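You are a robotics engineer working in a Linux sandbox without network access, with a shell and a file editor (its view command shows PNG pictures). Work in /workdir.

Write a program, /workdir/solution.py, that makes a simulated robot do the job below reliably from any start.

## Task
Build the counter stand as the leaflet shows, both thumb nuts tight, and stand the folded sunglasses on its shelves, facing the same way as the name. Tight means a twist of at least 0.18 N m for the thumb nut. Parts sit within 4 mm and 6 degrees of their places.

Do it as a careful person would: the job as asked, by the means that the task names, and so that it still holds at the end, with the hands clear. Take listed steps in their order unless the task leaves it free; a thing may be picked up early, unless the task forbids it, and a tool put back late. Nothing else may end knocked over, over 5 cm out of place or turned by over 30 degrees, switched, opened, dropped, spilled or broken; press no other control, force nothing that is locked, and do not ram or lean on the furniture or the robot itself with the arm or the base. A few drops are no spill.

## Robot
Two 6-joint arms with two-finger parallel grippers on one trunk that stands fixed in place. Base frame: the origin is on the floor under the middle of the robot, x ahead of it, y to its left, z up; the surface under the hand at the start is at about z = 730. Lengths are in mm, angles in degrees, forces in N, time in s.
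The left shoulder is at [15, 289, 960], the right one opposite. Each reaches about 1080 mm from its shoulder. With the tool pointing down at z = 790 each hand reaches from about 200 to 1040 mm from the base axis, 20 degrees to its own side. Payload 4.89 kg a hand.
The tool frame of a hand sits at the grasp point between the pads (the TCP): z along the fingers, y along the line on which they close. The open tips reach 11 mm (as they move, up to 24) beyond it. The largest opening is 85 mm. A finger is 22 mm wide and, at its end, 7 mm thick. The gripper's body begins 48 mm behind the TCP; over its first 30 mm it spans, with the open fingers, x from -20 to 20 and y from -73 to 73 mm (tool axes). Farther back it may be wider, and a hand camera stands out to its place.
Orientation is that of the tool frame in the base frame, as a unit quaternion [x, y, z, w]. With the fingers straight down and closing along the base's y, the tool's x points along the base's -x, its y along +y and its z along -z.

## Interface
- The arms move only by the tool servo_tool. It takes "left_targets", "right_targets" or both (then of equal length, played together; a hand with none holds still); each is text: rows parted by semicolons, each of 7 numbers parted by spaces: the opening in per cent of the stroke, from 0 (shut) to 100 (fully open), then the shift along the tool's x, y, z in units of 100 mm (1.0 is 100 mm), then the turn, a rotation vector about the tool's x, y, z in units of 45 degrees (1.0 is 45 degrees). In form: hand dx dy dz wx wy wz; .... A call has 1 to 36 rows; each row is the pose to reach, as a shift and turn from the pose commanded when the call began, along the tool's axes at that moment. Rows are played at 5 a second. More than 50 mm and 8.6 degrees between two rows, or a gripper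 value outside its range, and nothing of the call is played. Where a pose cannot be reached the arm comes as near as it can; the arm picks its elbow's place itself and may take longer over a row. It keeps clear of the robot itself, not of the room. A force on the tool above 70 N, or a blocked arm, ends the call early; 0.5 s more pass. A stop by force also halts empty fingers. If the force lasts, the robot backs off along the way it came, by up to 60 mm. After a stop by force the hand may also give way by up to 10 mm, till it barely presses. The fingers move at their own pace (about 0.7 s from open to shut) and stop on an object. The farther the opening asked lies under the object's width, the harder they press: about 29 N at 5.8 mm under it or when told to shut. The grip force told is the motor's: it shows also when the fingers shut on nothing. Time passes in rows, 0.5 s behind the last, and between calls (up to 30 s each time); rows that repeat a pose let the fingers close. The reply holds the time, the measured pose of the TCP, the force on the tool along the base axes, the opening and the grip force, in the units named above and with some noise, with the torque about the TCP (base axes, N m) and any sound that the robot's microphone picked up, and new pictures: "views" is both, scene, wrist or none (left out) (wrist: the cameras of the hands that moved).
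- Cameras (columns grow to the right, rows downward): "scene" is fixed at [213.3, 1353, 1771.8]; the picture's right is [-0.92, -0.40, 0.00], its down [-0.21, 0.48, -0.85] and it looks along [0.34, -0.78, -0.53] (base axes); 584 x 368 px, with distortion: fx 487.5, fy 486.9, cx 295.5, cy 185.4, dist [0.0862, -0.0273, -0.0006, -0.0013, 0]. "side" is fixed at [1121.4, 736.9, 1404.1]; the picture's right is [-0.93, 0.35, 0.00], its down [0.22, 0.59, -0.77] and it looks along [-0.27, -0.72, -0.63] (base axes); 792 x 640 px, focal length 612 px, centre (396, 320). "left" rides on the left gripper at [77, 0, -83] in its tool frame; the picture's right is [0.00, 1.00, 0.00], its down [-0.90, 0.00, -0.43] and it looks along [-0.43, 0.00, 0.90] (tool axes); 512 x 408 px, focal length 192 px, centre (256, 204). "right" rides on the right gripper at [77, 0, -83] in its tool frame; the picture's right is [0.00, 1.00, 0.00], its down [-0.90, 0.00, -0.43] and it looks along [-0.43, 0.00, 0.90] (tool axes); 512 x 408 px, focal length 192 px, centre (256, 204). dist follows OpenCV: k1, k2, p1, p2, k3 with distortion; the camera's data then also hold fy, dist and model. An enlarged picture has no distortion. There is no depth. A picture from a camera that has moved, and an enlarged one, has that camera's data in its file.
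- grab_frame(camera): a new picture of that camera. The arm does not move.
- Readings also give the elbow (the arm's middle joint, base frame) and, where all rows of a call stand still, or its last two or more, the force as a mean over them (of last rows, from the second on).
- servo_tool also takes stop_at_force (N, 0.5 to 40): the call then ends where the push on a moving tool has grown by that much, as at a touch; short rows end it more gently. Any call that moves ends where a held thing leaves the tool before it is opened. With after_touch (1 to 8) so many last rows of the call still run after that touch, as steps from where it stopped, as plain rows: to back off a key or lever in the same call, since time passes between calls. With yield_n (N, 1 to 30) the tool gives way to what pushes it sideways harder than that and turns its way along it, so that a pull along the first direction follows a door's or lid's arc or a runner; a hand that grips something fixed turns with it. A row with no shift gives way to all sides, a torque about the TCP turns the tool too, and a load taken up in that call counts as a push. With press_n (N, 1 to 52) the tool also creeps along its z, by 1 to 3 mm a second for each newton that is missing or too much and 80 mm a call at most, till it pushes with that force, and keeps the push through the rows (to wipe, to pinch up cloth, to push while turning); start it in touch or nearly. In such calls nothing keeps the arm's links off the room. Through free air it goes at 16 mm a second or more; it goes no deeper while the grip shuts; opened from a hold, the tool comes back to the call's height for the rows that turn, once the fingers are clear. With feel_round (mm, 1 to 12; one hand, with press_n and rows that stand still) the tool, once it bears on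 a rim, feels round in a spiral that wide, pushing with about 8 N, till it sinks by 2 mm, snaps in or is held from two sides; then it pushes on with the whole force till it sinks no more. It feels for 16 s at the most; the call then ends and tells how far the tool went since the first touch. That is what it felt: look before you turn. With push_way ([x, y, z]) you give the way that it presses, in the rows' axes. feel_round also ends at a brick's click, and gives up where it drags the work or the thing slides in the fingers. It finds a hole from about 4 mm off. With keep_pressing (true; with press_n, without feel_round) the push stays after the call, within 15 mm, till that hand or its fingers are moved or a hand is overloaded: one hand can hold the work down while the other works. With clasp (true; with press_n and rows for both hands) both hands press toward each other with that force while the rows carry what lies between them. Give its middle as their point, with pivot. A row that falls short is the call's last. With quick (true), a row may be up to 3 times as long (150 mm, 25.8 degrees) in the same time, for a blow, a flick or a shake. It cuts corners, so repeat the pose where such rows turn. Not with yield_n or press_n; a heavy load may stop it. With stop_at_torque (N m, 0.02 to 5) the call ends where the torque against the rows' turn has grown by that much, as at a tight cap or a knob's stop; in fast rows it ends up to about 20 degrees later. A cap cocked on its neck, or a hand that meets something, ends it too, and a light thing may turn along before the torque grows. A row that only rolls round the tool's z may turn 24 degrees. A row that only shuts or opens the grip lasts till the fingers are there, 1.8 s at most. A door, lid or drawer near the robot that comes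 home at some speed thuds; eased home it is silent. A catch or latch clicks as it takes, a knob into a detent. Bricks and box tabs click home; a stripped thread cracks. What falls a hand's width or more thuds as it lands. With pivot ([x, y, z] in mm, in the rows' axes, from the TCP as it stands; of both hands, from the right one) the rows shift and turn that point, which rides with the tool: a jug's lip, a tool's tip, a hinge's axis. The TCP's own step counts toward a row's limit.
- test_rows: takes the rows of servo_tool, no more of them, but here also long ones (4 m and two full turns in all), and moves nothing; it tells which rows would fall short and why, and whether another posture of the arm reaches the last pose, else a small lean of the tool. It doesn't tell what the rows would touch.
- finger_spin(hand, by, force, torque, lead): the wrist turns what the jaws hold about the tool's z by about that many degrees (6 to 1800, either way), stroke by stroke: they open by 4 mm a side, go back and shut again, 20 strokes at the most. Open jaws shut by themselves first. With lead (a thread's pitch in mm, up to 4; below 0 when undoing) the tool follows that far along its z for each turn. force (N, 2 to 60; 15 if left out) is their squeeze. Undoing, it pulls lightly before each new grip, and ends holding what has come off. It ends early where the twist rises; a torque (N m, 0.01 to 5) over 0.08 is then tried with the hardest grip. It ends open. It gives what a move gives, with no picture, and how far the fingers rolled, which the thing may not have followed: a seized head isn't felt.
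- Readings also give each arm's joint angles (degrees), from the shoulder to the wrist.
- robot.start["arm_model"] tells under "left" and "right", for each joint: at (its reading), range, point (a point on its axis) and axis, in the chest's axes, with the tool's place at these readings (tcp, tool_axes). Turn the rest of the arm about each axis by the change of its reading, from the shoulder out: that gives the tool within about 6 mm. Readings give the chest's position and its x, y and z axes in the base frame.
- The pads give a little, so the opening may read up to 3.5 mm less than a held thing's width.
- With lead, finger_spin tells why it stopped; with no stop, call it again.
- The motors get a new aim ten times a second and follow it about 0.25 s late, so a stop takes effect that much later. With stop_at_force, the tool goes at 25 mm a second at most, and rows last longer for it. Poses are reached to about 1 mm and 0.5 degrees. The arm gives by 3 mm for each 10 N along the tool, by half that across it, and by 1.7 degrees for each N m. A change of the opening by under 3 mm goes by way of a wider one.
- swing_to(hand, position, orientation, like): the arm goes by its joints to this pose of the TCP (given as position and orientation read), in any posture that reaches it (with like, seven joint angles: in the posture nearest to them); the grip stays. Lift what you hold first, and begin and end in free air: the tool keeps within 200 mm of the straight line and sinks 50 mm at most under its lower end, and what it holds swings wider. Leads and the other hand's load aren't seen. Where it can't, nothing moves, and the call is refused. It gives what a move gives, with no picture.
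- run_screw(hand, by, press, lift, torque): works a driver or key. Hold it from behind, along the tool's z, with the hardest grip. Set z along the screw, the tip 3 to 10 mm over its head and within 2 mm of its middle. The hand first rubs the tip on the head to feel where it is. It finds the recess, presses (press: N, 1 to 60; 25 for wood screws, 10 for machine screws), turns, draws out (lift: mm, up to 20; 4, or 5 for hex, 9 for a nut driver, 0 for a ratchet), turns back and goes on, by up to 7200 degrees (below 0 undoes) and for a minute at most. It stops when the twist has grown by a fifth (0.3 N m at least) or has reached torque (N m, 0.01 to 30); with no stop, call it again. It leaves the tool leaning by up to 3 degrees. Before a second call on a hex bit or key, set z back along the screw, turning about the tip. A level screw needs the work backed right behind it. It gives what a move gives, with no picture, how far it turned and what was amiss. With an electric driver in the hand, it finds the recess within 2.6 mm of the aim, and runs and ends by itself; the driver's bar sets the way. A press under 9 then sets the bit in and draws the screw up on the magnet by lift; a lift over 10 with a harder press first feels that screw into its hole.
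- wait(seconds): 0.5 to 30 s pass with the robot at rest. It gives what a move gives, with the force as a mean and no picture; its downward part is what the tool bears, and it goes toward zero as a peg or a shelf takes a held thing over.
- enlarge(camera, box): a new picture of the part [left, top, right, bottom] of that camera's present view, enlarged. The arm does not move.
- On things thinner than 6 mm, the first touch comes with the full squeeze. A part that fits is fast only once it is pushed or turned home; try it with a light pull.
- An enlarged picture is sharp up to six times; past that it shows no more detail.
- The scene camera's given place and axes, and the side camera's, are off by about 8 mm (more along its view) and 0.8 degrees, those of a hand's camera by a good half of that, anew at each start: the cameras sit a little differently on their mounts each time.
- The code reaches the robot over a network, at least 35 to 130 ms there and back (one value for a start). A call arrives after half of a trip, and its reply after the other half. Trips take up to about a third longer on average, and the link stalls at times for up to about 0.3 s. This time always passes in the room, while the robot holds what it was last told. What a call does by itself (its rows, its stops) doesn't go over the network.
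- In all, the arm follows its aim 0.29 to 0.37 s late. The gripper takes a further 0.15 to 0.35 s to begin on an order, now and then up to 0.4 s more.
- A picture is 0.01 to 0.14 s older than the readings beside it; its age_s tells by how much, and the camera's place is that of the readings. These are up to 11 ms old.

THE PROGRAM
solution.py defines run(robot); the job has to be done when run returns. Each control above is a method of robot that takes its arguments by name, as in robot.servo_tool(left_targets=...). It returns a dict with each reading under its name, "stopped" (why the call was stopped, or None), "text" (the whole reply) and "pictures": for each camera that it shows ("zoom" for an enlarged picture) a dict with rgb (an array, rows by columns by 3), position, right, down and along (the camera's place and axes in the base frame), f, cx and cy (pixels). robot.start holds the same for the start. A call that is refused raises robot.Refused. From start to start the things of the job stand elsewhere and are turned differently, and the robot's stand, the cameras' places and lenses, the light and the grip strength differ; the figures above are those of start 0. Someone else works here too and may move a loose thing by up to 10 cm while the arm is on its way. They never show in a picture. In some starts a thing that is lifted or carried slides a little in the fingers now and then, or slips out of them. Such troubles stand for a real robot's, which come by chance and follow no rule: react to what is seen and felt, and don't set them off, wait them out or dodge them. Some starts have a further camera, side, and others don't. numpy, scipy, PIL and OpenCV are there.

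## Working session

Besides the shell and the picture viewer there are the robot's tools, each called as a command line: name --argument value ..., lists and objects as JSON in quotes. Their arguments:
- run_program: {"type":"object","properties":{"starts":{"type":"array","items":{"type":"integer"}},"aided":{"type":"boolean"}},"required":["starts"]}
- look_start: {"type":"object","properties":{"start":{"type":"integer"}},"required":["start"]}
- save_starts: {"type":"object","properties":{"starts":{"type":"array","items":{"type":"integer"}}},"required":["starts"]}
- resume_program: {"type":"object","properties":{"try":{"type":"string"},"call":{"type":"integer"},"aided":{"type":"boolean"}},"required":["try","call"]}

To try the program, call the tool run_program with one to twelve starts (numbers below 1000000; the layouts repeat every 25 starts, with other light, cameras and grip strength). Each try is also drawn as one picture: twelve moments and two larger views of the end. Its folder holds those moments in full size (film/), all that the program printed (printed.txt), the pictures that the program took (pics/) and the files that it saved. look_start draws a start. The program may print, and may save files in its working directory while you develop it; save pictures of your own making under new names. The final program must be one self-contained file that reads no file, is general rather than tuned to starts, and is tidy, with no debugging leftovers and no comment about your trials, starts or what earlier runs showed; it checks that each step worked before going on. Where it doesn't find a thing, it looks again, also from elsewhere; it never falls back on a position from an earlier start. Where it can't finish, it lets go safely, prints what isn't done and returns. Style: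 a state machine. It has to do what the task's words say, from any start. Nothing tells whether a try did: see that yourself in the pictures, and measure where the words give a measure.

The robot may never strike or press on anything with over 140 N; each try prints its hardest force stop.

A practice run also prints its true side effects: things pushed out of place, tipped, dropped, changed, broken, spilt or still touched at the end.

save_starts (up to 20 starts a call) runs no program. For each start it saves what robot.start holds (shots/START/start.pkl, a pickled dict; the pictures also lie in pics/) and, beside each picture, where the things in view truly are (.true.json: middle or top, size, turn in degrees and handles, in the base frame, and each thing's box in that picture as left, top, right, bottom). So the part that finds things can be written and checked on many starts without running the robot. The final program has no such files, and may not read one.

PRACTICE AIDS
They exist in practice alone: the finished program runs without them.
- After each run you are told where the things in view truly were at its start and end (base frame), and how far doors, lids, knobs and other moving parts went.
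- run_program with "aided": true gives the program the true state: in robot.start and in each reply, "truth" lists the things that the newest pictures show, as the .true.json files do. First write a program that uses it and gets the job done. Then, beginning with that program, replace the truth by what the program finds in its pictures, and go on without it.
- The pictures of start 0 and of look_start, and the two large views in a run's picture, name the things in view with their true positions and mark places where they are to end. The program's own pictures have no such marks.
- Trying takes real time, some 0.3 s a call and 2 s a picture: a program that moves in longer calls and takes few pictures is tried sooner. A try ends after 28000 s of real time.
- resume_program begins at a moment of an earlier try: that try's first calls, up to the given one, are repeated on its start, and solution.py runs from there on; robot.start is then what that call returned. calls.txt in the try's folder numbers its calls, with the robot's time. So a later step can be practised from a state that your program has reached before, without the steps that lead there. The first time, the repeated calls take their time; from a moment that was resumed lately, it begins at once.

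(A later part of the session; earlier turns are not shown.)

run_program --starts '[1,4,5,8,9,11,15,16,17,24]' --aided true

```text
start 1: the program ran to its end; ended at 1270 s after 613 calls; force stops 0; side effects: none; picture: runs/015_start1/film.png
truly, at the start (base frame, mm): concrete foot middle [877.0, -65.0, 748.0], turned 96.0 degrees; short maple post middle [796.0, 369.0, 787.0], turned -79.0 degrees; small shelf middle [752.0, -398.0, 740.0], turned -131.0 degrees; sample sunglasses middle [643.0, 37.0, 752.0], turned -86.0 degrees; long maple post middle [813.0, 281.0, 814.0], turned -79.0 degrees; small shelf middle [946.0, -379.0, 740.0], turned 67.0 degrees; sample sunglasses middle [686.0, -95.0, 751.0], turned -87.0 degrees; grooved upright middle [870.0, 383.0, 825.0], turned -79.0 degrees; grooved upright middle [886.0, 295.0, 825.0], turned 101.0 degrees; mirror panel middle [955.0, 353.0, 801.0], turned -79.0 degrees; name board middle [1092.0, -254.0, 746.0], turned -130.0 degrees; thumb nut middle [750.0, 61.0, 738.0], turned -53.0 degrees; thumb nut middle [703.0, -214.0, 738.0], turned -103.0 degrees; white sample sunglasses right temple middle [700.0, -99.0, 756.0], turned to 87.6 degrees (shut 88.0, open 0.0); white sample sunglasses left temple middle [694.0, -91.0, 756.0], turned to 88.0 degrees (shut 88.0, open 0.0); orange sample sunglasses left temple middle [652.0, 42.0, 757.0], turned to 88.0 degrees (shut 88.0, open 0.0)
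truly, at the end (base frame, mm): concrete foot middle [877.0, -65.0, 748.0], turned 96.0 degrees; short maple post middle [893.0, -152.0, 789.0], turned 6.0 degrees; small shelf middle [915.0, -149.0, 818.0], turned 96.0 degrees; sample sunglasses middle [937.0, -146.0, 835.0], turned 97.0 degrees; long maple post middle [875.0, 23.0, 816.0], turned -174.0 degrees; small shelf middle [897.0, 26.0, 873.0], turned 96.0 degrees; sample sunglasses middle [915.0, 27.0, 889.0], turned 98.0 degrees; grooved upright middle [823.0, -8.0, 827.0], turned -84.0 degrees; grooved upright middle [836.0, -131.0, 827.0], turned 96.0 degrees; mirror panel middle [829.0, -70.0, 831.0], turned -83.0 degrees; name board middle [829.0, -70.0, 920.0], turned 96.0 degrees; thumb nut middle [877.0, 23.0, 891.0], turned -70.0 degrees; thumb nut middle [895.0, -151.0, 836.0], turned 51.0 degrees
truly, parts that move: white sample sunglasses right temple turns from 88 (shut) to 0 (open) degrees: 87.6 at the start, 87.6 to 88 on the way, 87.6 at the end; white sample sunglasses left temple turns from 88 (shut) to 0 (open) degrees: 88 at the start, 88 to 88 on the way, 88 at the end; orange sample sunglasses left temple turns from 88 (shut) to 0 (open) degrees: 88 at the start, 88 to 88 on the way, 88 at the end; orange sample sunglasses right temple turns from 88 (shut) to 0 (open) degrees: 87.6 at the start, 87.6 to 88 on the way, 87.6 at the end
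5 -0.4  0.6] yaw 0 tilt 0
     #134 measure orange glasses q0.74 a0.50 s1.62 shift [ 0.  -0.4 -1.5] [-0.9 -0.2  0.2] | true [ 0.8 -0.2  0.2] yaw 1 tilt 2
     #135 measure white glasses q0.67 a0.41 s1.63 shift [0.7 0.3 0.6] [ 0.8 -0.5 -0.2] | true [ 0.5 -1.  -1.5] yaw 0 tilt 1
The stand is built and the sunglasses stand on it.
                                                                                                                                                                                                                                                                                                                                                                                                                                                                                                                                                                                                                                                                                                                                                                                                                                                                                                                                                                                                                                                                                                                                                                                                                                                                                                                                                                                                                                                                                                                                                                                                                                                                                                                                                                                                                                                                                                                                                                                                                                                                                
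t=1270 done 12/12 rss 205 cpu 178
425 mount: the nut does not go down to its place
425 recover nut
1101 mount: the board does not go down to its place
1101 recover board

start 4: the program ran to its end; ended at 418 s after 191 calls; force stops 0; side effects: none; picture: runs/015_start4/film.png
truly, at the start (base frame, mm): concrete foot middle [882.0, -177.0, 748.0], turned -2.0 degrees; short maple post middle [767.0, 251.0, 787.0], turned -98.0 degrees; small shelf middle [783.0, -370.0, 740.0], turned -82.0 degrees; sample sunglasses middle [631.0, -112.0, 752.0], turned -88.0 degrees; long maple post middle [754.0, 162.0, 814.0], turned -98.0 degrees; small shelf middle [944.0, -425.0, 740.0], turned -109.0 degrees; sample sunglasses middle [683.0, -198.0, 751.0], turned -89.0 degrees; grooved upright middle [841.0, 241.0, 825.0], turned -98.0 degrees; grooved upright middle [829.0, 151.0, 825.0], turned 82.0 degrees; mirror panel middle [913.0, 185.0, 801.0], turned -98.0 degrees; name board middle [1100.0, -356.0, 746.0], turned 126.0 degrees; thumb nut middle [707.0, -498.0, 738.0], turned -26.0 degrees; thumb nut middle [663.0, -327.0, 738.0], turned -103.0 degrees; white sample sunglasses left temple middle [692.0, -194.0, 756.0], turned to 88.0 degrees (shut 88.0, open 0.0); white sample sunglasses right temple middle [698.0, -202.0, 756.0], turned to 87.6 degrees (shut 88.0, open 0.0); orange sample sunglasses right temple middle [646.0, -115.0, 757.0], turned to 87.6 degrees (shut 88.0, open 0.0)
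truly, at the end (base frame, mm): concrete foot middle [882.0, -177.0, 748.0], turned -2.0 degrees; short maple post middle [794.0, -181.0, 789.0], turned -92.0 degrees; small shelf middle [794.0, -203.0, 817.0], turned -2.0 degrees; sample sunglasses middle [631.0, -112.0, 752.0], turned -88.0 degrees; long maple post middle [970.0, -186.0, 816.0], turned -92.0 degrees; small shelf middle [948.0, -428.0, 740.0], turned -110.0 degrees; sample sunglasses middle [683.0, -198.0, 751.0], turned -89.0 degrees; grooved upright middle [841.0, 241.0, 825.0], turned -98.0 degrees; grooved upright middle [829.0, 151.0, 825.0], turned 82.0 degrees; mirror panel middle [913.0, 185.0, 801.0], turned -98.0 degrees; name board middle [1100.0, -356.0, 746.0], turned 126.0 degrees; thumb nut middle [707.0, -498.0, 738.0], turned -26.0 degrees; thumb nut middle [663.0, -327.0, 738.0], turned -103.0 degrees
truly, parts that move: white sample sunglasses left temple turns from 88 (shut) to 0 (open) degrees: 88 at the start, 88 to 88 on the way, 88 at the end; white sample sunglasses right temple turns from 88 (shut) to 0 (open) degrees: 87.6 at the start, 87.6 to 87.6 on the way, 87.6 at the end; orange sample sunglasses right temple turns from 88 (shut) to 0 (open) degrees: 87.6 at the start, 87.6 to 87.6 on the way, 87.6 at the end; orange sample sunglasses left temple turns from 88 (shut) to 0 (open) degrees: 88 at the start, 88 to 88 on the way, 88 at the end
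                                                                                                                                                                                                                                                                                                                                                                                                                                                                                                                                                                                                                                                                                                                                                                                                                                                                                                                                                                                                                                                                                                                                                                                                                                                                                                                                                                                                                                                                                                                                                                                                                                                                                                                                                                                                                                                                                                                          
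t=418 done 3/12 rss 210 cpu 85
379 mount: the shelf does not go down to its place
379 recover shelf
384 mount: the right arm can't reach the pose
384 recover shelf
384 mount: the right arm can't reach the pose
384 recover shelf
384 mount: the right arm can't reach the pose
384 recover shelf
384 mount: the right arm can't reach the pose
384 recover shelf
384 mount: the right arm can't reach the pose
384 recover shelf
384 mount: the right arm can't reach the pose
384 recover shelf
384 mount: the right arm can't reach the pose
384 recover shelf
384 mount: the right arm can't reach the pose
384 give_up shelf
384 recover shelf
384 put_back shelf

start 5: the program ran to its end; ended at 1619 s after 769 calls; force stops 0; side effects: none; picture: runs/015_start5/film.png
truly, at the start (base frame, mm): concrete foot middle [851.0, -104.0, 748.0], turned -91.0 degrees; short maple post middle [755.0, 228.0, 787.0], turned -88.0 degrees; small shelf middle [775.0, -359.0, 740.0], turned -8.0 degrees; sample sunglasses middle [637.0, -70.0, 752.0], turned -77.0 degrees; long maple post middle [759.0, 138.0, 814.0], turned -88.0 degrees; small shelf middle [1060.0, -248.0, 740.0], turned -176.0 degrees; sample sunglasses middle [660.0, -223.0, 751.0], turned -114.0 degrees; grooved upright middle [830.0, 232.0, 825.0], turned -88.0 degrees; grooved upright middle [834.0, 142.0, 825.0], turned 92.0 degrees; mirror panel middle [910.0, 190.0, 801.0], turned -88.0 degrees; name board middle [1041.0, -467.0, 746.0], turned -68.0 degrees; thumb nut middle [651.0, -468.0, 738.0], turned 11.0 degrees; thumb nut middle [746.0, -159.0, 738.0], turned 174.0 degrees; white sample sunglasses right temple middle [671.0, -233.0, 756.0], turned to 87.6 degrees (shut 88.0, open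 0.0); white sample sunglasses left temple middle [670.0, -223.0, 756.0], turned to 88.0 degrees (shut 88.0, open 0.0); orange sample sunglasses left temple middle [644.0, -64.0, 757.0], turned to 88.0 degrees (shut 88.0, open 0.0)
truly, at the end (base frame, mm): concrete foot middle [851.0, -104.0, 748.0], turned -91.0 degrees; short maple post middle [846.0, -15.0, 789.0], turned -91.0 degrees; small shelf middle [824.0, -15.0, 818.0], turned -91.0 degrees; sample sunglasses middle [803.0, -15.0, 835.0], turned -90.0 degrees; long maple post middle [842.0, -192.0, 816.0], turned 179.0 degrees; small shelf middle [819.0, -191.0, 873.0], turned -92.0 degrees; sample sunglasses middle [800.0, -190.0, 889.0], turned -92.0 degrees; grooved upright middle [900.0, -43.0, 827.0], turned -91.0 degrees; grooved upright middle [898.0, -167.0, 827.0], turned 89.0 degrees; mirror panel middle [898.0, -104.0, 831.0], turned -91.0 degrees; name board middle [899.0, -105.0, 920.0], turned -91.0 degrees; thumb nut middle [840.0, -192.0, 891.0], turned 93.0 degrees; thumb nut middle [845.0, -15.0, 836.0], turned -165.0 degrees
truly, parts that move: white sample sunglasses right temple turns from 88 (shut) to 0 (open) degrees: 87.6 at the start, 87.6 to 88 on the way, 87.6 at the end; white sample sunglasses left temple turns from 88 (shut) to 0 (open) degrees: 88 at the start, 88 to 88 on the way, 88 at the end; orange sample sunglasses left temple turns from 88 (shut) to 0 (open) degrees: 88 at the start, 88 to 88 on the way, 88 at the end; orange sample sunglasses right temple turns from 88 (shut) to 0 (open) degrees: 87.6 at the start, 87.6 to 88 on the way, 87.6 at the end
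 | true [ 0.8  0.7 -0.2] yaw 1 tilt 2
     #143 measure white glasses q0.71 a0.45 s1.66 shift [ 0.2 -0.8  1.2] [ 0.1 -0.4  0. ] | true [ 0.2  1.1 -2.8] yaw -0 tilt 1
The stand is built and the sunglasses stand on it.
                                                                                                                                                                                                                                                                                                                                                                                                                                                                                                                                                                                                                                                                                                                                                                                                                                                                                                                                                                                                                                                                                                                                                                                                                                                                                                                                                                                                                                                                                                                                                                                                                                                                                                                                                                                                                                                                                                                                                                                                                                                                                
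t=1619 done 12/12 rss 201 cpu 285
366 mount: the nut slipped out of the hand
366 recover nut
371 search nut
1075 approach: the right arm did not arrive
1075 recover upright
1416 take: the orange glasses slipped out of the hand
1416 recover orange glasses
1421 search orange glasses

start 8: the program ran to its end; ended at 1045 s after 387 calls; force stops 0; side effects: none; picture: runs/015_start8/film.png
truly, at the start (base frame, mm): concrete foot middle [848.0, -50.0, 748.0], turned -90.0 degrees; short maple post middle [738.0, 279.0, 787.0], turned -95.0 degrees; small shelf middle [778.0, -412.0, 740.0], turned 69.0 degrees; sample sunglasses middle [706.0, 23.0, 752.0], turned -79.0 degrees; long maple post middle [730.0, 189.0, 814.0], turned -95.0 degrees; small shelf middle [944.0, -342.0, 740.0], turned 66.0 degrees; sample sunglasses middle [649.0, -166.0, 751.0], turned -110.0 degrees; grooved upright middle [812.0, 273.0, 825.0], turned -95.0 degrees; grooved upright middle [805.0, 183.0, 825.0], turned 85.0 degrees; mirror panel middle [887.0, 221.0, 801.0], turned -95.0 degrees; name board middle [1031.0, -134.0, 746.0], turned 23.0 degrees; thumb nut middle [741.0, -92.0, 738.0], turned 70.0 degrees; thumb nut middle [731.0, -259.0, 738.0], turned 134.0 degrees; white sample sunglasses right temple middle [661.0, -174.0, 756.0], turned to 87.6 degrees (shut 88.0, open 0.0); white sample sunglasses left temple middle [659.0, -165.0, 756.0], turned to 88.0 degrees (shut 88.0, open 0.0); orange sample sunglasses left temple middle [714.0, 29.0, 757.0], turned to 88.0 degrees (shut 88.0, open 0.0)
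truly, at the end (base frame, mm): concrete foot middle [848.0, -50.0, 748.0], turned -90.0 degrees; short maple post middle [841.0, 38.0, 789.0], turned -90.0 degrees; small shelf middle [819.0, 38.0, 817.0], turned -90.0 degrees; sample sunglasses middle [706.0, 23.0, 752.0], turned -79.0 degrees; long maple post middle [840.0, -138.0, 816.0], turned -90.0 degrees; small shelf middle [818.0, -138.0, 872.0], turned -90.0 degrees; sample sunglasses middle [649.0, -166.0, 751.0], turned -110.0 degrees; grooved upright middle [812.0, 273.0, 825.0], turned -95.0 degrees; grooved upright middle [805.0, 183.0, 825.0], turned 85.0 degrees; mirror panel middle [887.0, 221.0, 801.0], turned -95.0 degrees; name board middle [1031.0, -134.0, 746.0], turned 23.0 degrees; thumb nut middle [740.0, -93.0, 738.0], turned -38.0 degrees; thumb nut middle [795.0, -336.0, 743.0], turned -27.0 degrees
truly, parts that move: white sample sunglasses right temple turns from 88 (shut) to 0 (open) degrees: 87.6 at the start, 87.6 to 87.6 on the way, 87.6 at the end; white sample sunglasses left temple turns from 88 (shut) to 0 (open) degrees: 88 at the start, 88 to 88 on the way, 88 at the end; orange sample sunglasses left temple turns from 88 (shut) to 0 (open) degrees: 88 at the start, 88 to 88 on the way, 88 at the end; orange sample sunglasses right temple turns from 88 (shut) to 0 (open) degrees: 87.6 at the start, 87.6 to 87.6 on the way, 87.6 at the end
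                                                                                                                                                                                                                                                                                                                                                                                                                                                                                                                                                                                                                                                                                                                                                                                                                                                                                                                                                                                                                                                                                                                                                                                                                                                                                                                                                                                                                                                                                                                                                                                                                                                                                                                                                                                                                                                                                                         
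t=1045 done 4/12 rss 204 cpu 324
265 mount: the shelf slipped out of the hand
265 recover shelf
270 search shelf
378 take: the shelf slipped out of the hand
378 recover shelf
383 search shelf
588 mount: the nut slipped out of the hand
588 recover nut
594 search nut
707 take: the nut slipped out of the hand
707 recover nut
713 search nut
862 mount: the nut does not go down to its place
862 recover nut
902 mount: the nut does not go down to its place
902 recover nut
939 mount: the nut does not go down to its place
939 recover nut
978 mount: the nut does not go down to its place
978 recover nut
1017 mount: the nut does not go down to its place
1017 give_up nut

start 9: the program ran to its end; ended at 1352 s after 686 calls; force stops 0; side effects: none; picture: runs/015_start9/film.png
truly, at the start (base frame, mm): concrete foot middle [852.0, -65.0, 748.0], turned 91.0 degrees; short maple post middle [767.0, 265.0, 787.0], turned -75.0 degrees; small shelf middle [873.0, -409.0, 740.0], turned -37.0 degrees; sample sunglasses middle [710.0, 33.0, 752.0], turned -83.0 degrees; long maple post middle [790.0, 178.0, 814.0], turned -75.0 degrees; small shelf middle [1023.0, -221.0, 740.0], turned 174.0 degrees; sample sunglasses middle [686.0, -263.0, 751.0], turned -87.0 degrees; grooved upright middle [840.0, 285.0, 825.0], turned -75.0 degrees; grooved upright middle [863.0, 198.0, 825.0], turned 105.0 degrees; mirror panel middle [927.0, 261.0, 801.0], turned -75.0 degrees; name board middle [1049.0, -80.0, 746.0], turned -92.0 degrees; thumb nut middle [652.0, -428.0, 738.0], turned -132.0 degrees; thumb nut middle [744.0, -205.0, 738.0], turned 153.0 degrees; white sample sunglasses right temple middle [700.0, -266.0, 756.0], turned to 87.6 degrees (shut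 88.0, open 0.0); white sample sunglasses left temple middle [694.0, -259.0, 756.0], turned to 88.0 degrees (shut 88.0, open 0.0); orange sample sunglasses left temple middle [718.0, 38.0, 757.0], turned to 88.0 degrees (shut 88.0, open 0.0)
truly, at the end (base frame, mm): concrete foot middle [852.0, -65.0, 748.0], turned 91.0 degrees; short maple post middle [859.0, -153.0, 789.0], turned 1.0 degrees; small shelf middle [881.0, -153.0, 818.0], turned 91.0 degrees; sample sunglasses middle [902.0, -152.0, 835.0], turned 90.0 degrees; long maple post middle [858.0, 23.0, 816.0], turned -89.0 degrees; small shelf middle [881.0, 24.0, 873.0], turned 92.0 degrees; sample sunglasses middle [901.0, 21.0, 889.0], turned 91.0 degrees; grooved upright middle [803.0, -3.0, 827.0], turned -90.0 degrees; grooved upright middle [804.0, -128.0, 827.0], turned 91.0 degrees; mirror panel middle [803.0, -65.0, 831.0], turned -89.0 degrees; name board middle [803.0, -66.0, 920.0], turned 91.0 degrees; thumb nut middle [860.0, 23.0, 891.0], turned -1.0 degrees; thumb nut middle [861.0, -153.0, 836.0], turned -120.0 degrees
truly, parts that move: white sample sunglasses right temple turns from 88 (shut) to 0 (open) degrees: 87.6 at the start, 87.6 to 88 on the way, 87.6 at the end; white sample sunglasses left temple turns from 88 (shut) to 0 (open) degrees: 88 at the start, 88 to 88 on the way, 88 at the end; orange sample sunglasses left temple turns from 88 (shut) to 0 (open) degrees: 88 at the start, 88 to 88 on the way, 88 at the end; orange sample sunglasses right temple turns from 88 (shut) to 0 (open) degrees: 87.6 at the start, 87.6 to 87.6 on the way, 87.6 at the end
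-0.6  1.2 -0.5] yaw 0 tilt 0
     #136 measure orange glasses q0.68 a0.51 s1.56 shift [-0.5  0.8  1.1] [ 0.2  0.4 -0.3] | true [ 1.   1.2 -1. ] yaw 0 tilt 2
     #137 measure white glasses q0.75 a0.44 s1.59 shift [-1.7 -0.4 -0.2] [ 0.4  0.4 -0.1] | true [ 0.5  0.5 -1.4] yaw -0 tilt 1
The stand is built and the sunglasses stand on it.
                                                                                                                                                                                                                                                                                                                                                                                                                                                                                                                                                                                                                                                                                                                                                                                                                                                                                                                                                                                                                                                                                                                                                                                                                                                                                                                                                                                                                                                                                                                                                                                                                                                                                                                                                                                                                                                                                                                                                                                                                                                                                
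t=1352 done 12/12 rss 206 cpu 180
272 approach: the left arm did not arrive
272 recover shelf
440 mount: the shelf does not go down to its place
440 recover shelf

start 11: the program ran to its end; ended at 725 s after 313 calls; force stops 0; side effects: none; picture: runs/015_start11/film.png
truly, at the start (base frame, mm): concrete foot middle [812.0, -32.0, 748.0], turned -83.0 degrees; short maple post middle [687.0, 379.0, 787.0], turned -105.0 degrees; small shelf middle [849.0, -434.0, 740.0], turned 8.0 degrees; sample sunglasses middle [646.0, 100.0, 752.0], turned -93.0 degrees; long maple post middle [664.0, 292.0, 814.0], turned -105.0 degrees; small shelf middle [1049.0, -76.0, 740.0], turned -138.0 degrees; sample sunglasses middle [692.0, -139.0, 751.0], turned -100.0 degrees; grooved upright middle [760.0, 361.0, 825.0], turned -105.0 degrees; grooved upright middle [737.0, 273.0, 825.0], turned 75.0 degrees; mirror panel middle [824.0, 297.0, 801.0], turned -105.0 degrees; name board middle [984.0, -288.0, 746.0], turned 8.0 degrees; thumb nut middle [630.0, -72.0, 738.0], turned -176.0 degrees; thumb nut middle [642.0, -304.0, 738.0], turned 52.0 degrees; white sample sunglasses right temple middle [706.0, -145.0, 756.0], turned to 87.6 degrees (shut 88.0, open 0.0); white sample sunglasses left temple middle [702.0, -137.0, 756.0], turned to 88.0 degrees (shut 88.0, open 0.0); orange sample sunglasses left temple middle [655.0, 103.0, 757.0], turned to 88.0 degrees (shut 88.0, open 0.0)
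truly, at the end (base frame, mm): concrete foot middle [812.0, -32.0, 748.0], turned -83.0 degrees; short maple post middle [794.0, 55.0, 789.0], turned -83.0 degrees; small shelf middle [773.0, 52.0, 817.0], turned -83.0 degrees; sample sunglasses middle [646.0, 100.0, 752.0], turned -93.0 degrees; long maple post middle [816.0, -120.0, 816.0], turned -83.0 degrees; small shelf middle [790.0, -530.0, 740.0], turned -160.0 degrees; sample sunglasses middle [692.0, -139.0, 751.0], turned -100.0 degrees; grooved upright middle [760.0, 361.0, 825.0], turned -105.0 degrees; grooved upright middle [737.0, 273.0, 825.0], turned 75.0 degrees; mirror panel middle [824.0, 297.0, 801.0], turned -105.0 degrees; name board middle [984.0, -288.0, 746.0], turned 8.0 degrees; thumb nut middle [630.0, -72.0, 738.0], turned -176.0 degrees; thumb nut middle [642.0, -304.0, 738.0], turned 52.0 degrees
truly, parts that move: white sample sunglasses right temple turns from 88 (shut) to 0 (open) degrees: 87.6 at the start, 87.6 to 87.6 on the way, 87.6 at the end; white sample sunglasses left temple turns from 88 (shut) to 0 (open) degrees: 88 at the start, 88 to 88 on the way, 88 at the end; orange sample sunglasses left temple turns from 88 (shut) to 0 (open) degrees: 88 at the start, 88 to 88 on the way, 88 at the end; orange sample sunglasses right temple turns from 88 (shut) to 0 (open) degrees: 87.6 at the start, 87.6 to 87.6 on the way, 87.6 at the end
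                                                                                                                                                                                                                                                                                                                                                                                                                                                                                                                                                                                                                                                                                                                                                                                                                                                                                                                                                                                                                                                                                                                                                                                                                                                                                                                                                                                                                                                                                                                                                                                                                                                                                                                                                                                                                                                                                                                                                      
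t=725 done 3/12 rss 210 cpu 122
416 mount: the shelf does not go down to its place
416 recover shelf
456 mount: the shelf does not go down to its place
456 recover shelf
497 mount: the shelf does not go down to its place
497 recover shelf
536 mount: the shelf does not go down to its place
536 recover shelf
575 mount: the shelf does not go down to its place
575 recover shelf
615 mount: the shelf does not go down to its place
615 recover shelf
655 mount: the shelf does not go down to its place
655 recover shelf
694 mount: the shelf does not go down to its place
694 give_up shelf
694 recover shelf
694 put_back shelf

start 15: the program ran to its end; ended at 1188 s after 615 calls; force stops 0; side effects: none; picture: runs/015_start15/film.png
truly, at the start (base frame, mm): concrete foot middle [893.0, -100.0, 748.0], turned -78.0 degrees; short maple post middle [697.0, 288.0, 787.0], turned -93.0 degrees; small shelf middle [765.0, -440.0, 740.0], turned -58.0 degrees; sample sunglasses middle [733.0, 62.0, 752.0], turned -77.0 degrees; long maple post middle [692.0, 199.0, 814.0], turned -93.0 degrees; small shelf middle [951.0, -414.0, 740.0], turned -105.0 degrees; sample sunglasses middle [678.0, -145.0, 751.0], turned -130.0 degrees; grooved upright middle [772.0, 284.0, 825.0], turned -93.0 degrees; grooved upright middle [767.0, 195.0, 825.0], turned 87.0 degrees; mirror panel middle [848.0, 235.0, 801.0], turned -93.0 degrees; name board middle [1099.0, -220.0, 746.0], turned -156.0 degrees; thumb nut middle [725.0, -268.0, 738.0], turned -16.0 degrees; thumb nut middle [673.0, -311.0, 738.0], turned 138.0 degrees; white sample sunglasses right temple middle [687.0, -157.0, 756.0], turned to 87.6 degrees (shut 88.0, open 0.0); white sample sunglasses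 left temple middle [687.0, -148.0, 756.0], turned to 88.0 degrees (shut 88.0, open 0.0); drilled block middle [766.0, 240.0, 743.0], turned -93.0 degrees
truly, at the end (base frame, mm): concrete foot middle [893.0, -100.0, 748.0], turned -78.0 degrees; short maple post middle [867.0, -15.0, 789.0], turned -78.0 degrees; small shelf middle [846.0, -20.0, 818.0], turned -78.0 degrees; sample sunglasses middle [826.0, -26.0, 835.0], turned -78.0 degrees; long maple post middle [904.0, -187.0, 816.0], turned -78.0 degrees; small shelf middle [883.0, -192.0, 873.0], turned -78.0 degrees; sample sunglasses middle [862.0, -197.0, 889.0], turned -77.0 degrees; grooved upright middle [927.0, -29.0, 827.0], turned -77.0 degrees; grooved upright middle [953.0, -150.0, 827.0], turned 103.0 degrees; mirror panel middle [940.0, -90.0, 831.0], turned -77.0 degrees; name board middle [940.0, -89.0, 920.0], turned -78.0 degrees; thumb nut middle [866.0, -15.0, 836.0], turned 176.0 degrees; thumb nut middle [903.0, -188.0, 891.0], turned 129.0 degrees
truly, parts that move: white sample sunglasses right temple turns from 88 (shut) to 0 (open) degrees: 87.6 at the start, 87.6 to 88 on the way, 87.6 at the end; white sample sunglasses left temple turns from 88 (shut) to 0 (open) degrees: 88 at the start, 88 to 88 on the way, 88 at the end; orange sample sunglasses right temple turns from 88 (shut) to 0 (open) degrees: 87.6 at the start, 87.6 to 87.6 on the way, 87.6 at the end; orange sample sunglasses left temple turns from 88 (shut) to 0 (open) degrees: 88 at the start, 88 to 88 on the way, 88 at the end
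51 s1.68 shift [1.3 0.  0.6] [0.5 1.2 0.3] | true [ 0.   1.  -0.5] yaw 0 tilt 2
     #141 measure white glasses q0.77 a0.40 s1.69 shift [ 0.7 -0.1  1.4] [ 1.  -1.9 -0.1] | true [-0.1  0.4 -1.9] yaw 0 tilt 1
The stand is built and the sunglasses stand on it.
                                                                                                                                                                                                                                                                                                                                                                                                                                                                                                                                                                                                                                                                                                                                                                                                                                                                                                                                                                                                                                                                                                                                                                                                                                                                                                                                                                                                                                                                                                                                                                                                                                                                                                                                                                                                                                                                                                                                                                                                                                                                                
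t=1188 done 12/12 rss 212 cpu 171
343 mount: the shelf does not go down to its place
343 recover shelf
383 mount: the shelf does not go down to its place
383 recover shelf
423 mount: the shelf does not go down to its place
423 recover shelf

start 16: the program ran to its end; ended at 1268 s after 646 calls; force stops 0; side effects: none; picture: runs/015_start16/film.png
truly, at the start (base frame, mm): concrete foot middle [822.0, 32.0, 748.0], turned -101.0 degrees; short maple post middle [756.0, 418.0, 787.0], turned -107.0 degrees; small shelf middle [1040.0, -257.0, 740.0], turned -19.0 degrees; sample sunglasses middle [658.0, 61.0, 752.0], turned -59.0 degrees; long maple post middle [730.0, 332.0, 814.0], turned -107.0 degrees; small shelf middle [824.0, -283.0, 740.0], turned -86.0 degrees; sample sunglasses middle [675.0, -116.0, 751.0], turned -77.0 degrees; grooved upright middle [828.0, 396.0, 825.0], turned -107.0 degrees; grooved upright middle [802.0, 310.0, 825.0], turned 73.0 degrees; mirror panel middle [890.0, 331.0, 801.0], turned -107.0 degrees; name board middle [1022.0, -82.0, 746.0], turned -64.0 degrees; thumb nut middle [673.0, -244.0, 738.0], turned 36.0 degrees; thumb nut middle [883.0, -437.0, 738.0], turned -110.0 degrees; white sample sunglasses right temple middle [689.0, -117.0, 756.0], turned to 87.6 degrees (shut 88.0, open 0.0); white sample sunglasses left temple middle [682.0, -110.0, 756.0], turned to 88.0 degrees (shut 88.0, open 0.0); orange sample sunglasses left temple middle [663.0, 69.0, 757.0], turned to 88.0 degrees (shut 88.0, open 0.0)
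truly, at the end (base frame, mm): concrete foot middle [822.0, 32.0, 748.0], turned -101.0 degrees; short maple post middle [833.0, 119.0, 789.0], turned -101.0 degrees; small shelf middle [775.0, -49.0, 873.0], turned -102.0 degrees; sample sunglasses middle [791.0, 126.0, 835.0], turned -101.0 degrees; long maple post middle [797.0, -53.0, 816.0], turned 169.0 degrees; small shelf middle [812.0, 124.0, 818.0], turned -102.0 degrees; sample sunglasses middle [756.0, -44.0, 889.0], turned -101.0 degrees; grooved upright middle [882.0, 83.0, 827.0], turned -101.0 degrees; grooved upright middle [857.0, -39.0, 827.0], turned 79.0 degrees; mirror panel middle [869.0, 22.0, 831.0], turned 78.0 degrees; name board middle [869.0, 21.0, 920.0], turned -102.0 degrees; thumb nut middle [832.0, 119.0, 836.0], turned 100.0 degrees; thumb nut middle [795.0, -53.0, 891.0], turned 19.0 degrees
truly, parts that move: white sample sunglasses right temple turns from 88 (shut) to 0 (open) degrees: 87.6 at the start, 87.6 to 87.8 on the way, 87.6 at the end; white sample sunglasses left temple turns from 88 (shut) to 0 (open) degrees: 88 at the start, 88 to 88 on the way, 88 at the end; orange sample sunglasses left temple turns from 88 (shut) to 0 (open) degrees: 88 at the start, 88 to 88 on the way, 88 at the end; orange sample sunglasses right temple turns from 88 (shut) to 0 (open) degrees: 87.6 at the start, 87.6 to 88 on the way, 87.6 at the end
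ard q0.94 a0.49 s1.78 shift [ 0.9 -0.2 -1.2] [-0.4  0.1 -0. ] | true [0.3 0.2 0.7] yaw -1 tilt 0
     #137 measure orange glasses q0.79 a0.52 s1.37 shift [ 0.5  0.4 -0.2] [ 1.2  0.6 -0.2] | true [0.8 0.6 1. ] yaw 0 tilt 2
     #138 measure white glasses q0.75 a0.35 s1.61 shift [ 0.4 -0.1 -0.2] [-0.1  0.8  0.4] | true [ 0.7 -0.2 -1.4] yaw 0 tilt 1
The stand is built and the sunglasses stand on it.
                                                                                                                                                                                                                                                                                                                                                                                                                                                                                                                                                                                                                                                                                                                                                                                                                                                                                                                                                                                                                                                                                                                                                                                                                                                                                                                                                                                                                                                                                                                                                                                                                                                                                                                                                                                                                                                                                                                                                                                                                                                                                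
t=1268 done 12/12 rss 212 cpu 188
644 mount: the nut does not go down to its place
644 recover nut

start 17: the program ran to its end; ended at 362 s after 184 calls; force stops 0; side effects: none; picture: runs/015_start17/film.png
truly, at the start (base frame, mm): concrete foot middle [938.0, -152.0, 748.0], turned 177.0 degrees; short maple post middle [758.0, 99.0, 787.0], turned -64.0 degrees; small shelf middle [790.0, -474.0, 740.0], turned 90.0 degrees; sample sunglasses middle [644.0, -11.0, 752.0], turned -102.0 degrees; long maple post middle [798.0, 19.0, 814.0], turned -64.0 degrees; small shelf middle [941.0, -404.0, 740.0], turned -77.0 degrees; sample sunglasses middle [679.0, -246.0, 751.0], turned -81.0 degrees; grooved upright middle [825.0, 132.0, 825.0], turned -64.0 degrees; grooved upright middle [865.0, 52.0, 825.0], turned 116.0 degrees; mirror panel middle [916.0, 127.0, 801.0], turned -64.0 degrees; name board middle [1078.0, -375.0, 746.0], turned -90.0 degrees; thumb nut middle [708.0, -497.0, 738.0], turned -26.0 degrees; thumb nut middle [728.0, -201.0, 738.0], turned 39.0 degrees; white sample sunglasses right temple middle [693.0, -247.0, 756.0], turned to 87.6 degrees (shut 88.0, open 0.0); white sample sunglasses left temple middle [687.0, -240.0, 756.0], turned to 88.0 degrees (shut 88.0, open 0.0); orange sample sunglasses left temple middle [654.0, -9.0, 757.0], turned to 88.0 degrees (shut 88.0, open 0.0)
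truly, at the end (base frame, mm): concrete foot middle [938.0, -152.0, 748.0], turned 177.0 degrees; short maple post middle [1026.0, -150.0, 789.0], turned -93.0 degrees; small shelf middle [1027.0, -128.0, 817.0], turned 177.0 degrees; sample sunglasses middle [644.0, -11.0, 752.0], turned -102.0 degrees; long maple post middle [850.0, -141.0, 816.0], turned 177.0 degrees; small shelf middle [851.0, -118.0, 872.0], turned 177.0 degrees; sample sunglasses middle [679.0, -246.0, 751.0], turned -81.0 degrees; grooved upright middle [825.0, 132.0, 825.0], turned -64.0 degrees; grooved upright middle [865.0, 52.0, 825.0], turned 116.0 degrees; mirror panel middle [916.0, 127.0, 801.0], turned -64.0 degrees; name board middle [1078.0, -375.0, 746.0], turned -90.0 degrees; thumb nut middle [708.0, -497.0, 738.0], turned -26.0 degrees; thumb nut middle [728.0, -201.0, 738.0], turned 39.0 degrees
truly, parts that move: white sample sunglasses right temple turns from 88 (shut) to 0 (open) degrees: 87.6 at the start, 87.6 to 87.6 on the way, 87.6 at the end; white sample sunglasses left temple turns from 88 (shut) to 0 (open) degrees: 88 at the start, 88 to 88 on the way, 88 at the end; orange sample sunglasses left temple turns from 88 (shut) to 0 (open) degrees: 88 at the start, 88 to 88 on the way, 88 at the end; orange sample sunglasses right temple turns from 88 (shut) to 0 (open) degrees: 87.6 at the start, 87.6 to 87.6 on the way, 87.6 at the end
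.2] | true [-1.1 -0.   0.1] yaw -1 tilt 0
       > the force on the tool changed by as much as was  at [-1.2 -1.6  0.3] 0 F [-0.2 -0.2  1.2] tz 0.0 w 24.0 43.1 {'stop_at_force': 6}
 339 RELEASE shelf
     #57 measure shelf q0.89 a0.80 s1.87 shift [-0.7 -3.4  0.1] [ 2.6 -0.  -0. ] | true [-1.4  0.6  0. ] yaw -0 tilt 3
 349 GIVE_UP nut
 349 RECOVER nut
Not done: nut, nut, upright, upright, mirror, board, orange glasses, white glasses
                                                                                                                                                                                                                                                                                                                                                                                                                                                                                                                                                                                                                                                                                                                                                                                                                                                                                                                                                                                                                                                                                                                                                                                                                                                                                                                                                                                                                                                                                                                                                                                                                                                                                                                                                                                                                                                                                                                                                                                                                                            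                                    
t=362 done 4/12 rss 233 cpu 86
349 give_up nut
349 recover nut

start 24: the program ran to its end; ended at 869 s after 461 calls; force stops 0; side effects: none; picture: runs/015_start24/film.png
truly, at the start (base frame, mm): concrete foot middle [811.0, -22.0, 748.0], turned -82.0 degrees; short maple post middle [802.0, 349.0, 787.0], turned -101.0 degrees; small shelf middle [786.0, -334.0, 740.0], turned -101.0 degrees; sample sunglasses middle [683.0, 18.0, 752.0], turned -94.0 degrees; long maple post middle [784.0, 261.0, 814.0], turned -101.0 degrees; small shelf middle [923.0, -363.0, 740.0], turned -77.0 degrees; sample sunglasses middle [678.0, -158.0, 751.0], turned -92.0 degrees; grooved upright middle [875.0, 335.0, 825.0], turned -101.0 degrees; grooved upright middle [858.0, 246.0, 825.0], turned 79.0 degrees; mirror panel middle [944.0, 275.0, 801.0], turned -101.0 degrees; name board middle [1099.0, -254.0, 746.0], turned 78.0 degrees; thumb nut middle [633.0, 2.0, 738.0], turned 44.0 degrees; thumb nut middle [648.0, -479.0, 738.0], turned -93.0 degrees; white sample sunglasses right temple middle [692.0, -162.0, 756.0], turned to 87.6 degrees (shut 88.0, open 0.0); white sample sunglasses left temple middle [687.0, -154.0, 756.0], turned to 88.0 degrees (shut 88.0, open 0.0); orange sample sunglasses right temple middle [697.0, 14.0, 757.0], turned to 87.6 degrees (shut 88.0, open 0.0)
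truly, at the end (base frame, mm): concrete foot middle [811.0, -22.0, 748.0], turned -82.0 degrees; short maple post middle [792.0, 65.0, 789.0], turned 8.0 degrees; small shelf middle [792.0, -113.0, 873.0], turned -83.0 degrees; sample sunglasses middle [683.0, 18.0, 752.0], turned -94.0 degrees; long maple post middle [815.0, -110.0, 816.0], turned -82.0 degrees; small shelf middle [771.0, 62.0, 818.0], turned -82.0 degrees; sample sunglasses middle [678.0, -158.0, 751.0], turned -92.0 degrees; grooved upright middle [850.0, 46.0, 827.0], turned -83.0 degrees; grooved upright middle [866.0, -77.0, 827.0], turned 98.0 degrees; mirror panel middle [944.0, 275.0, 801.0], turned -101.0 degrees; name board middle [1099.0, -254.0, 746.0], turned 78.0 degrees; thumb nut middle [791.0, 65.0, 836.0], turned -56.0 degrees; thumb nut middle [813.0, -110.0, 891.0], turned 8.0 degrees
truly, parts that move: white sample sunglasses right temple turns from 88 (shut) to 0 (open) degrees: 87.6 at the start, 87.6 to 87.6 on the way, 87.6 at the end; white sample sunglasses left temple turns from 88 (shut) to 0 (open) degrees: 88 at the start, 88 to 88 on the way, 88 at the end; orange sample sunglasses right temple turns from 88 (shut) to 0 (open) degrees: 87.6 at the start, 87.6 to 87.6 on the way, 87.6 at the end; orange sample sunglasses left temple turns from 88 (shut) to 0 (open) degrees: 88 at the start, 88 to 88 on the way, 88 at the end
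[ 0.5 -0.1  0.2] tz -0.02 w 18.2 40.3 {'press_n': 8}
 854 RELEASE upright
     #89 measure upright q0.83 a0.71 s1.24 shift [ 1.2 -0.  -0.9] [-0.1 -0.3 -2.3] | true [-0.1 -1.5  0.3] yaw 3 tilt 0
 863 GIVE_UP mirror
 863 RECOVER mirror
Not done: mirror, board, orange glasses, white glasses
                                                                                                                                                                                                                                                                                                                                                                                                                                                                                                                                                                                                                                                                                                                                                                                                                                                                                                                                                                                                                                                                                                                                                                                                                                                                                                                                                                                                                                                                                                                                                                                                                                                                                                                                                                                                                                                                                                                                                                                                                                                                                
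t=869 done 8/12 rss 204 cpu 135
364 take: the nut is no longer between the fingers
364 recover nut
775 mount: the upright does not go down to its place
775 recover upright
863 give_up mirror
863 recover mirror
```

```bash
cd /workdir; cp -r src /tmp/src_run015; grep -v '^\.$' runs/015_start11/printed.txt | awk '$1>=330 && $1<=500 && /^ *[0-9]+ [A-Z]/{p=1} /^ 497/{exit} p' | cut -c1-190; echo ======4; grep -v '^\.$' runs/015_start4/printed.txt | awk '/^ 3[0-9][0-9] APPROACH/{p=1} p' | head -32 | cut -c1-190
```

```text
 359 APPROACH shelf
     #57 measure shelf q0.96 a0.90 s1.09 shift [1.  0.7 0. ] [0.  0.  0.2] | true [-1.  -0.7  0. ] yaw -0 tilt 0
 364 TAKE shelf
     #58 measure shelf q0.97 a0.88 s1.09 shift [-0.1  0.2  0. ] [ 0.   0.  -0.1] | true [-0.9 -0.9  0. ] yaw -0 tilt 0
     clasp w 24.1 42.6 F [0.  0.3 0. ]
     plan shelf right seat 0.1 spot (0, 0, 14) w 24 skew 0 lean 0 cpu 0
 378 MOUNT shelf
     #59 measure shelf q0.87 a0.72 s1.62 shift [ 0.6  0.5 -1.1] [-0.1  1.1 -0.4] | true [-1.1 -1.2 -1.5] yaw -0 tilt 0
     #60 measure shelf q0.87 a0.72 s1.63 shift [ 0.6  0.6 -1.2] [-0.   1.1 -0.3] | true [-1.  -1.4 -1.6] yaw -0 tilt 0
     #61 measure long post q0.92 a0.81 s0.34 shift [-0.1 -0.4 -0. ] [ 0.2  0.4 -0.4] | true [-0.   1.  -0.1] yaw 1 tilt 0
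       > the force on the tool changed by as much as was  at [ 1.8 -0.3 20.1] -0 F [-0.1  0.3  0.3] tz -0.04 w 24.1 42.1 {'stop_at_force': 6}
       > - at [ 2.5 -0.3 20.2] -1 F [0.  0.2 7.7] tz -0.01 w 24.1 43.0 {'press_n': 8}
mount: the shelf does not go down to its place
 416 RECOVER shelf
     plan shelf right seat 0.1 spot (0, 0, 14) w 24 skew 0 lean 0 cpu 0
 420 MOUNT shelf
     #62 measure shelf q0.79 a0.77 s1.78 shift [0.1 0.5 0. ] [ 0.1  0.5 -0. ] | true [-0.2 -0.8 -1.6] yaw -1 tilt 1
     #63 measure shelf q0.81 a0.77 s1.78 shift [ 0.1  0.3 -0. ] [ 0.   0.1 -0.1] | true [-0.3 -0.7 -1.5] yaw -1 tilt 1
     #64 measure long post q0.90 a0.80 s0.34 shift [ 0.1 -0.6  0. ] [0.1 0.5 0.2] | true [-0.   1.3 -0.2] yaw 0 tilt 0
       > the force on the tool changed by as much as was  at [ 1.4 -2.  20.2] -0 F [ 0.4 -0.3  1.4] tz 0.01 w 24.1 42.9 {'stop_at_force': 6}
       > - at [ 2.  -2.8 20. ] -1 F [0.8 1.  8.2] tz 0.03 w 24.1 42.6 {'press_n': 8}
mount: the shelf does not go down to its place
 456 RECOVER shelf
     plan shelf right seat 0.1 spot (0, 0, 14) w 24 skew 0 lean 0 cpu 0
 462 MOUNT shelf
     #65 measure shelf q0.82 a0.79 s1.79 shift [-0.  0. -0.] [-0.  -0.4 -0. ] | true [-0.5 -1.  -1.5] yaw -0 tilt 2
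     #66 measure shelf q0.82 a0.79 s1.79 shift [-0.  0. -0.] [-0.  -0.4 -0. ] | true [-0.5 -1.  -1.5] yaw -0 tilt 2
     #67 measure long post q0.93 a0.80 s0.35 shift [ 0.1 -0.5 -0. ] [0.  0.4 0.2] | true [-0.2  1.2 -0.1] yaw -0 tilt 0
       > the force on the tool changed by as much as was  at [ 1.9 -0.9 20.4] -0 F [0.1 0.  1.5] tz 0.01 w 24.1 42.5 {'stop_at_force': 6}
       > - at [ 2.6 -0.7 20.1] -1 F [-0.6  0.9  6.6] tz -0.01 w 24.1 43.0 {'press_n': 8}
mount: the shelf does not go down to its place
======4
 324 APPROACH shelf
     #54 measure shelf q0.88 a0.90 s0.93 shift [ 3.2 -1.9  0. ] [ 0.   0.  -0.1] | true [-3.   0.3  0. ] yaw 0 tilt 0
 330 TAKE shelf
     #55 measure shelf q0.74 a0.75 s0.83 shift [ 2.5 -0.4  0. ] [ 0.   0.  -0.1] | true [-5.5  0.7  0. ] yaw 1 tilt 0
     clasp w 24.0 25.2 F [ 0.2 -0.1  0.3]
     plan shelf right seat 2.1 spot (0, 0, 14) w 24 skew 0 lean 45 cpu 0
 342 MOUNT shelf
     #56 measure shelf q0.72 a0.49 s1.27 shift [ 5.9 -0.1 -3.9] [ 0.9 -0.7 -0. ] | true [-0.6  0.5 -1.6] yaw 1 tilt 3
     #57 measure shelf q0.72 a0.49 s1.27 shift [ 6.  -0.2 -3.9] [ 0.9 -0.6 -0. ] | true [-0.6  0.6 -1.6] yaw 1 tilt 3
     #58 measure long post q0.96 a0.84 s1.24 shift [ 0.2 -0.2 -0.1] [-0.   0.1  0.9] | true [-0.7  0.5 -0.8] yaw -90 tilt 0
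       > the force on the tool changed by as much as was  at [-1.2 -1.5 20.4] 0 F [-1.  -0.1  0.9] tz -0.03 w 24.0 24.5 {'stop_at_force': 6}
       > - at [-0.8 -2.4 20.3] -0 F [-0.5 -0.2  7.6] tz -0.02 w 24.0 24.8 {'press_n': 8}
mount: the shelf does not go down to its place
 379 RECOVER shelf
     plan shelf right seat 2.1 spot (0, 0, 14) w 24 skew 0 lean 45 cpu 0
 384 MOUNT shelf
mount: the right arm can't reach the pose
 384 RECOVER shelf
     plan shelf right seat 2.1 spot (0, 0, 14) w 24 skew 0 lean 45 cpu 0
 384 MOUNT shelf
mount: the right arm can't reach the pose
 384 RECOVER shelf
     plan shelf right seat 2.1 spot (0, 0, 14) w 24 skew 0 lean 45 cpu 0
 384 MOUNT shelf
mount: the right arm can't reach the pose
 384 RECOVER shelf
     plan shelf right seat 2.1 spot (0, 0, 14) w 24 skew 0 lean 45 cpu 0
 384 MOUNT shelf
mount: the right arm can't reach the pose
 384 RECOVER shelf
     plan shelf right seat 2.1 spot (0, 0, 14) w 24 skew 0 lean 45 cpu 0
 384 MOUNT shelf
```

```bash
cd /workdir; for d in runs/01[245]_start*; do [ -f $d/cases.pkl ] || continue; grep -v '^\.$' $d/printed.txt | awk -v d=${d#runs/} '/ MOUNT /{m=$3 $4; s=""} /^ +> /{ if(m!=""){ match($0,/at \[[^]]*\]/); s=s " " substr($0,RSTART+3,RLENGTH-3) ($0~/press_n/?"P":"") }} /does not go down|RELEASE|TIGHTEN/{ if(m!=""&&(m~/shelf|nut/)) print d,m,s,($0~/does not/?"FAIL":""); m=""}'; done | sort -k2,2 -s | awk '{$1=$1};1' | cut -c1-120; grep -n "press_n" runs/015_start11/calls.txt | head -3 | cut -c1-400
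```

```text
012_start0 nut [-0.2 -3.1 6. ]
012_start0 nut [ 1.2 -2.3 5.4]
012_start2 nut [ 1.8 -0.1 7.1]
012_start2 nut [-2.7 -1.3 11.4] [-2.3 1.6 6.4]P
012_start3 nut [-1.2 -0.7 2.8]
012_start3 nut [-1.2 -0.4 9.3] [-0.8 -2.9 4.5]P
012_start6 nut [-1.2 -0.6 10.4] [ 1.1 -1.1 4.8]P
012_start6 nut [-2.2 -2.6 13.7] [-7.4 -4.3 6.6]P
014_start10 nut [ 0. -0. 11.1] [ 1.8 -1.8 5.5]P
014_start10 nut [-0.3 -1.7 3.6]
014_start12 nut [-1.4 -0.4 9.2] [-0.5 -0.3 1.7]P
014_start12 nut [ 1.3 -3.9 8.1]
014_start13 nut [-1.3 0.7 10.6] [2.2 0.9 5.3]P
014_start13 nut [-0.6 -0.6 3.9]
015_start1 nut [-0.1 -5. 11.8] [-1. -5.5 11.5]P FAIL
015_start1 nut [ 1.8 -2.7 12.1] [-3.4 -0.9 6.7]P
015_start1 nut [-0.2 -2.7 11.1] [ 0.4 -1.7 4. ]P
015_start15 nut [-0.1 -1.7 7.3]
015_start15 nut [ 1.1 -3. 6.8]
015_start16 nut [-1.2 -0.2 4.6]
015_start16 nut [-1.9 -2.9 11. ] [-1.1 -2.7 10.5]P FAIL
015_start16 nut [-0.4 -2. 10.1] [ 0.5 -1.8 3.1]P
015_start24 nut [ 0.2 -1.3 5.5]
015_start24 nut [ 1.7 -3.1 6.6]
015_start5 nut [-0.7 0. 4.9]
015_start5 nut [ 0.1 -3.5 6.3]
015_start8 nut [ 0.6 -2. 9.1] [ 1. -1.7 8.9]P FAIL
015_start8 nut [ 0.1 -1.6 9.5] [ 0.4 -0.3 9.1]P FAIL
015_start8 nut [ 0.6 -2.1 9.5] [ 1.2 -1.8 9.2]P FAIL
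015_start8 nut [ 0.4 -1.3 9.5] [ 0.7 -0.3 9.3]P FAIL
015_start8 nut [ 0.7 -1.8 9.9] [ 0.9 -1.1 9.5]P FAIL
015_start9 nut [ 0.2 -1.3 6.6]
015_start9 nut [-1.5 -2.1 7.1]
012_start0 shelf [-0.7 1.3 21.8] [2.8 1.9 2.4]P [ 3.1 -0.3 2.5]P [1.9 4.4 2.6]P FAIL
012_start0 shelf [ 0.4 -0.4 -0.3]
012_start0 shelf [0.7 0.1 0.5]
012_start2 shelf [ 0.9 -1.9 0.1]
012_start2 shelf
012_start3 shelf [-0.6 1.4 17. ] [ 0.1 -0.2 17.1]P [ 1.3 -2.3 -1.9]P
012_start3 shelf [-0.9 0.9 17.4] [-0.2 -1. 17.2]P [ 2.4 -1. 17.3]P [ 3.8 -2.8 -1.5]P
012_start6 shelf
012_start6 shelf [ 1.4 2.2 -1.3]
014_start10 shelf
014_start10 shelf [ 0.5 0.7 -1.8]
014_start12 shelf [ 0.5 -1.5 0.8]
014_start12 shelf [ 0.7 -0.7 2.1]
014_start13 shelf [ 0.3 1.8 -1. ]
014_start13 shelf [-0.9 4.3 18.2] [-0.2 6.2 18.4]P FAIL
014_start13 shelf [ 1.1 1.1 -0.8]
015_start1 shelf [ 0.3 -1.5 -0.6]
015_start1 shelf [ 0.9 -0.7 -0.6]
015_start11 shelf [ 1.7 -2.6 19.6] [ 0.3 -0.6 -0.1]P
015_start11 shelf [ 1.8 -0.3 20.1] [ 2.5 -0.3 20.2]P FAIL
015_start11 shelf [ 1.4 -2. 20.2] [ 2. -2.8 20. ]P FAIL
015_start11 shelf [ 1.9 -0.9 20.4] [ 2.6 -0.7 20.1]P FAIL
015_start11 shelf [ 1.8 -0.9 20.1] [ 2.1 -0.2 19.8]P FAIL
015_start11 shelf [ 1.2 -1.1 20.4] [ 0.9 0.4 19.9]P FAIL
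015_start11 shelf [ 0.7 -1.7 20.3] [ 1. -0.2 19.9]P FAIL
015_start11 shelf [ 1.3 -1. 20. ] [ 1.9 -0.9 19.8]P FAIL
015_start11 shelf [ 1.8 -1.3 20. ] [ 2.5 -1.4 19.8]P FAIL
015_start15 shelf [ 1.3 0.1 19.5] [-1.5 -1.7 0.5]P
015_start15 shelf [ 1.1 -0.6 19.7] [ 2.2 -0.9 19.5]P FAIL
015_start15 shelf [ 1.3 -0.2 19.8] [ 2.5 -0. 19.8]P FAIL
015_start15 shelf [ 1.7 -0.5 19.9] [ 2.6 -0.7 19.8]P FAIL
015_start15 shelf [ 0.3 -0.6 0.7]
015_start16 shelf [-0.8 -0.1 -0.8]
015_start16 shelf [-1.9 0.1 18.5] [ 1.2 0.4 -0.7]P
015_start17 shelf
015_start17 shelf [-1.2 -1.6 0.3]
015_start24 shelf [ 0.4 0.3 -0.3]
015_start24 shelf [ 0.1 -0.2 -0.8]
015_start4 shelf [ 0.5 -2.3 22.8] [-0.1 -0. 3.7]P
015_start4 shelf [-1.2 -1.5 20.4] [-0.8 -2.4 20.3]P FAIL
015_start4 shelf FAIL
015_start5 shelf [-0.2 -0.9 -0.1]
015_start5 shelf [0.4 0.7 0.2]
015_start8 shelf [ 0. 0.7 -0.7]
015_start8 shelf
015_start9 shelf [-0.3 1.9 2. ]
015_start9 shelf [ 0.6 -0.2 20.2] [ 0.3 -0.8 20.1]P FAIL
015_start9 shelf
```

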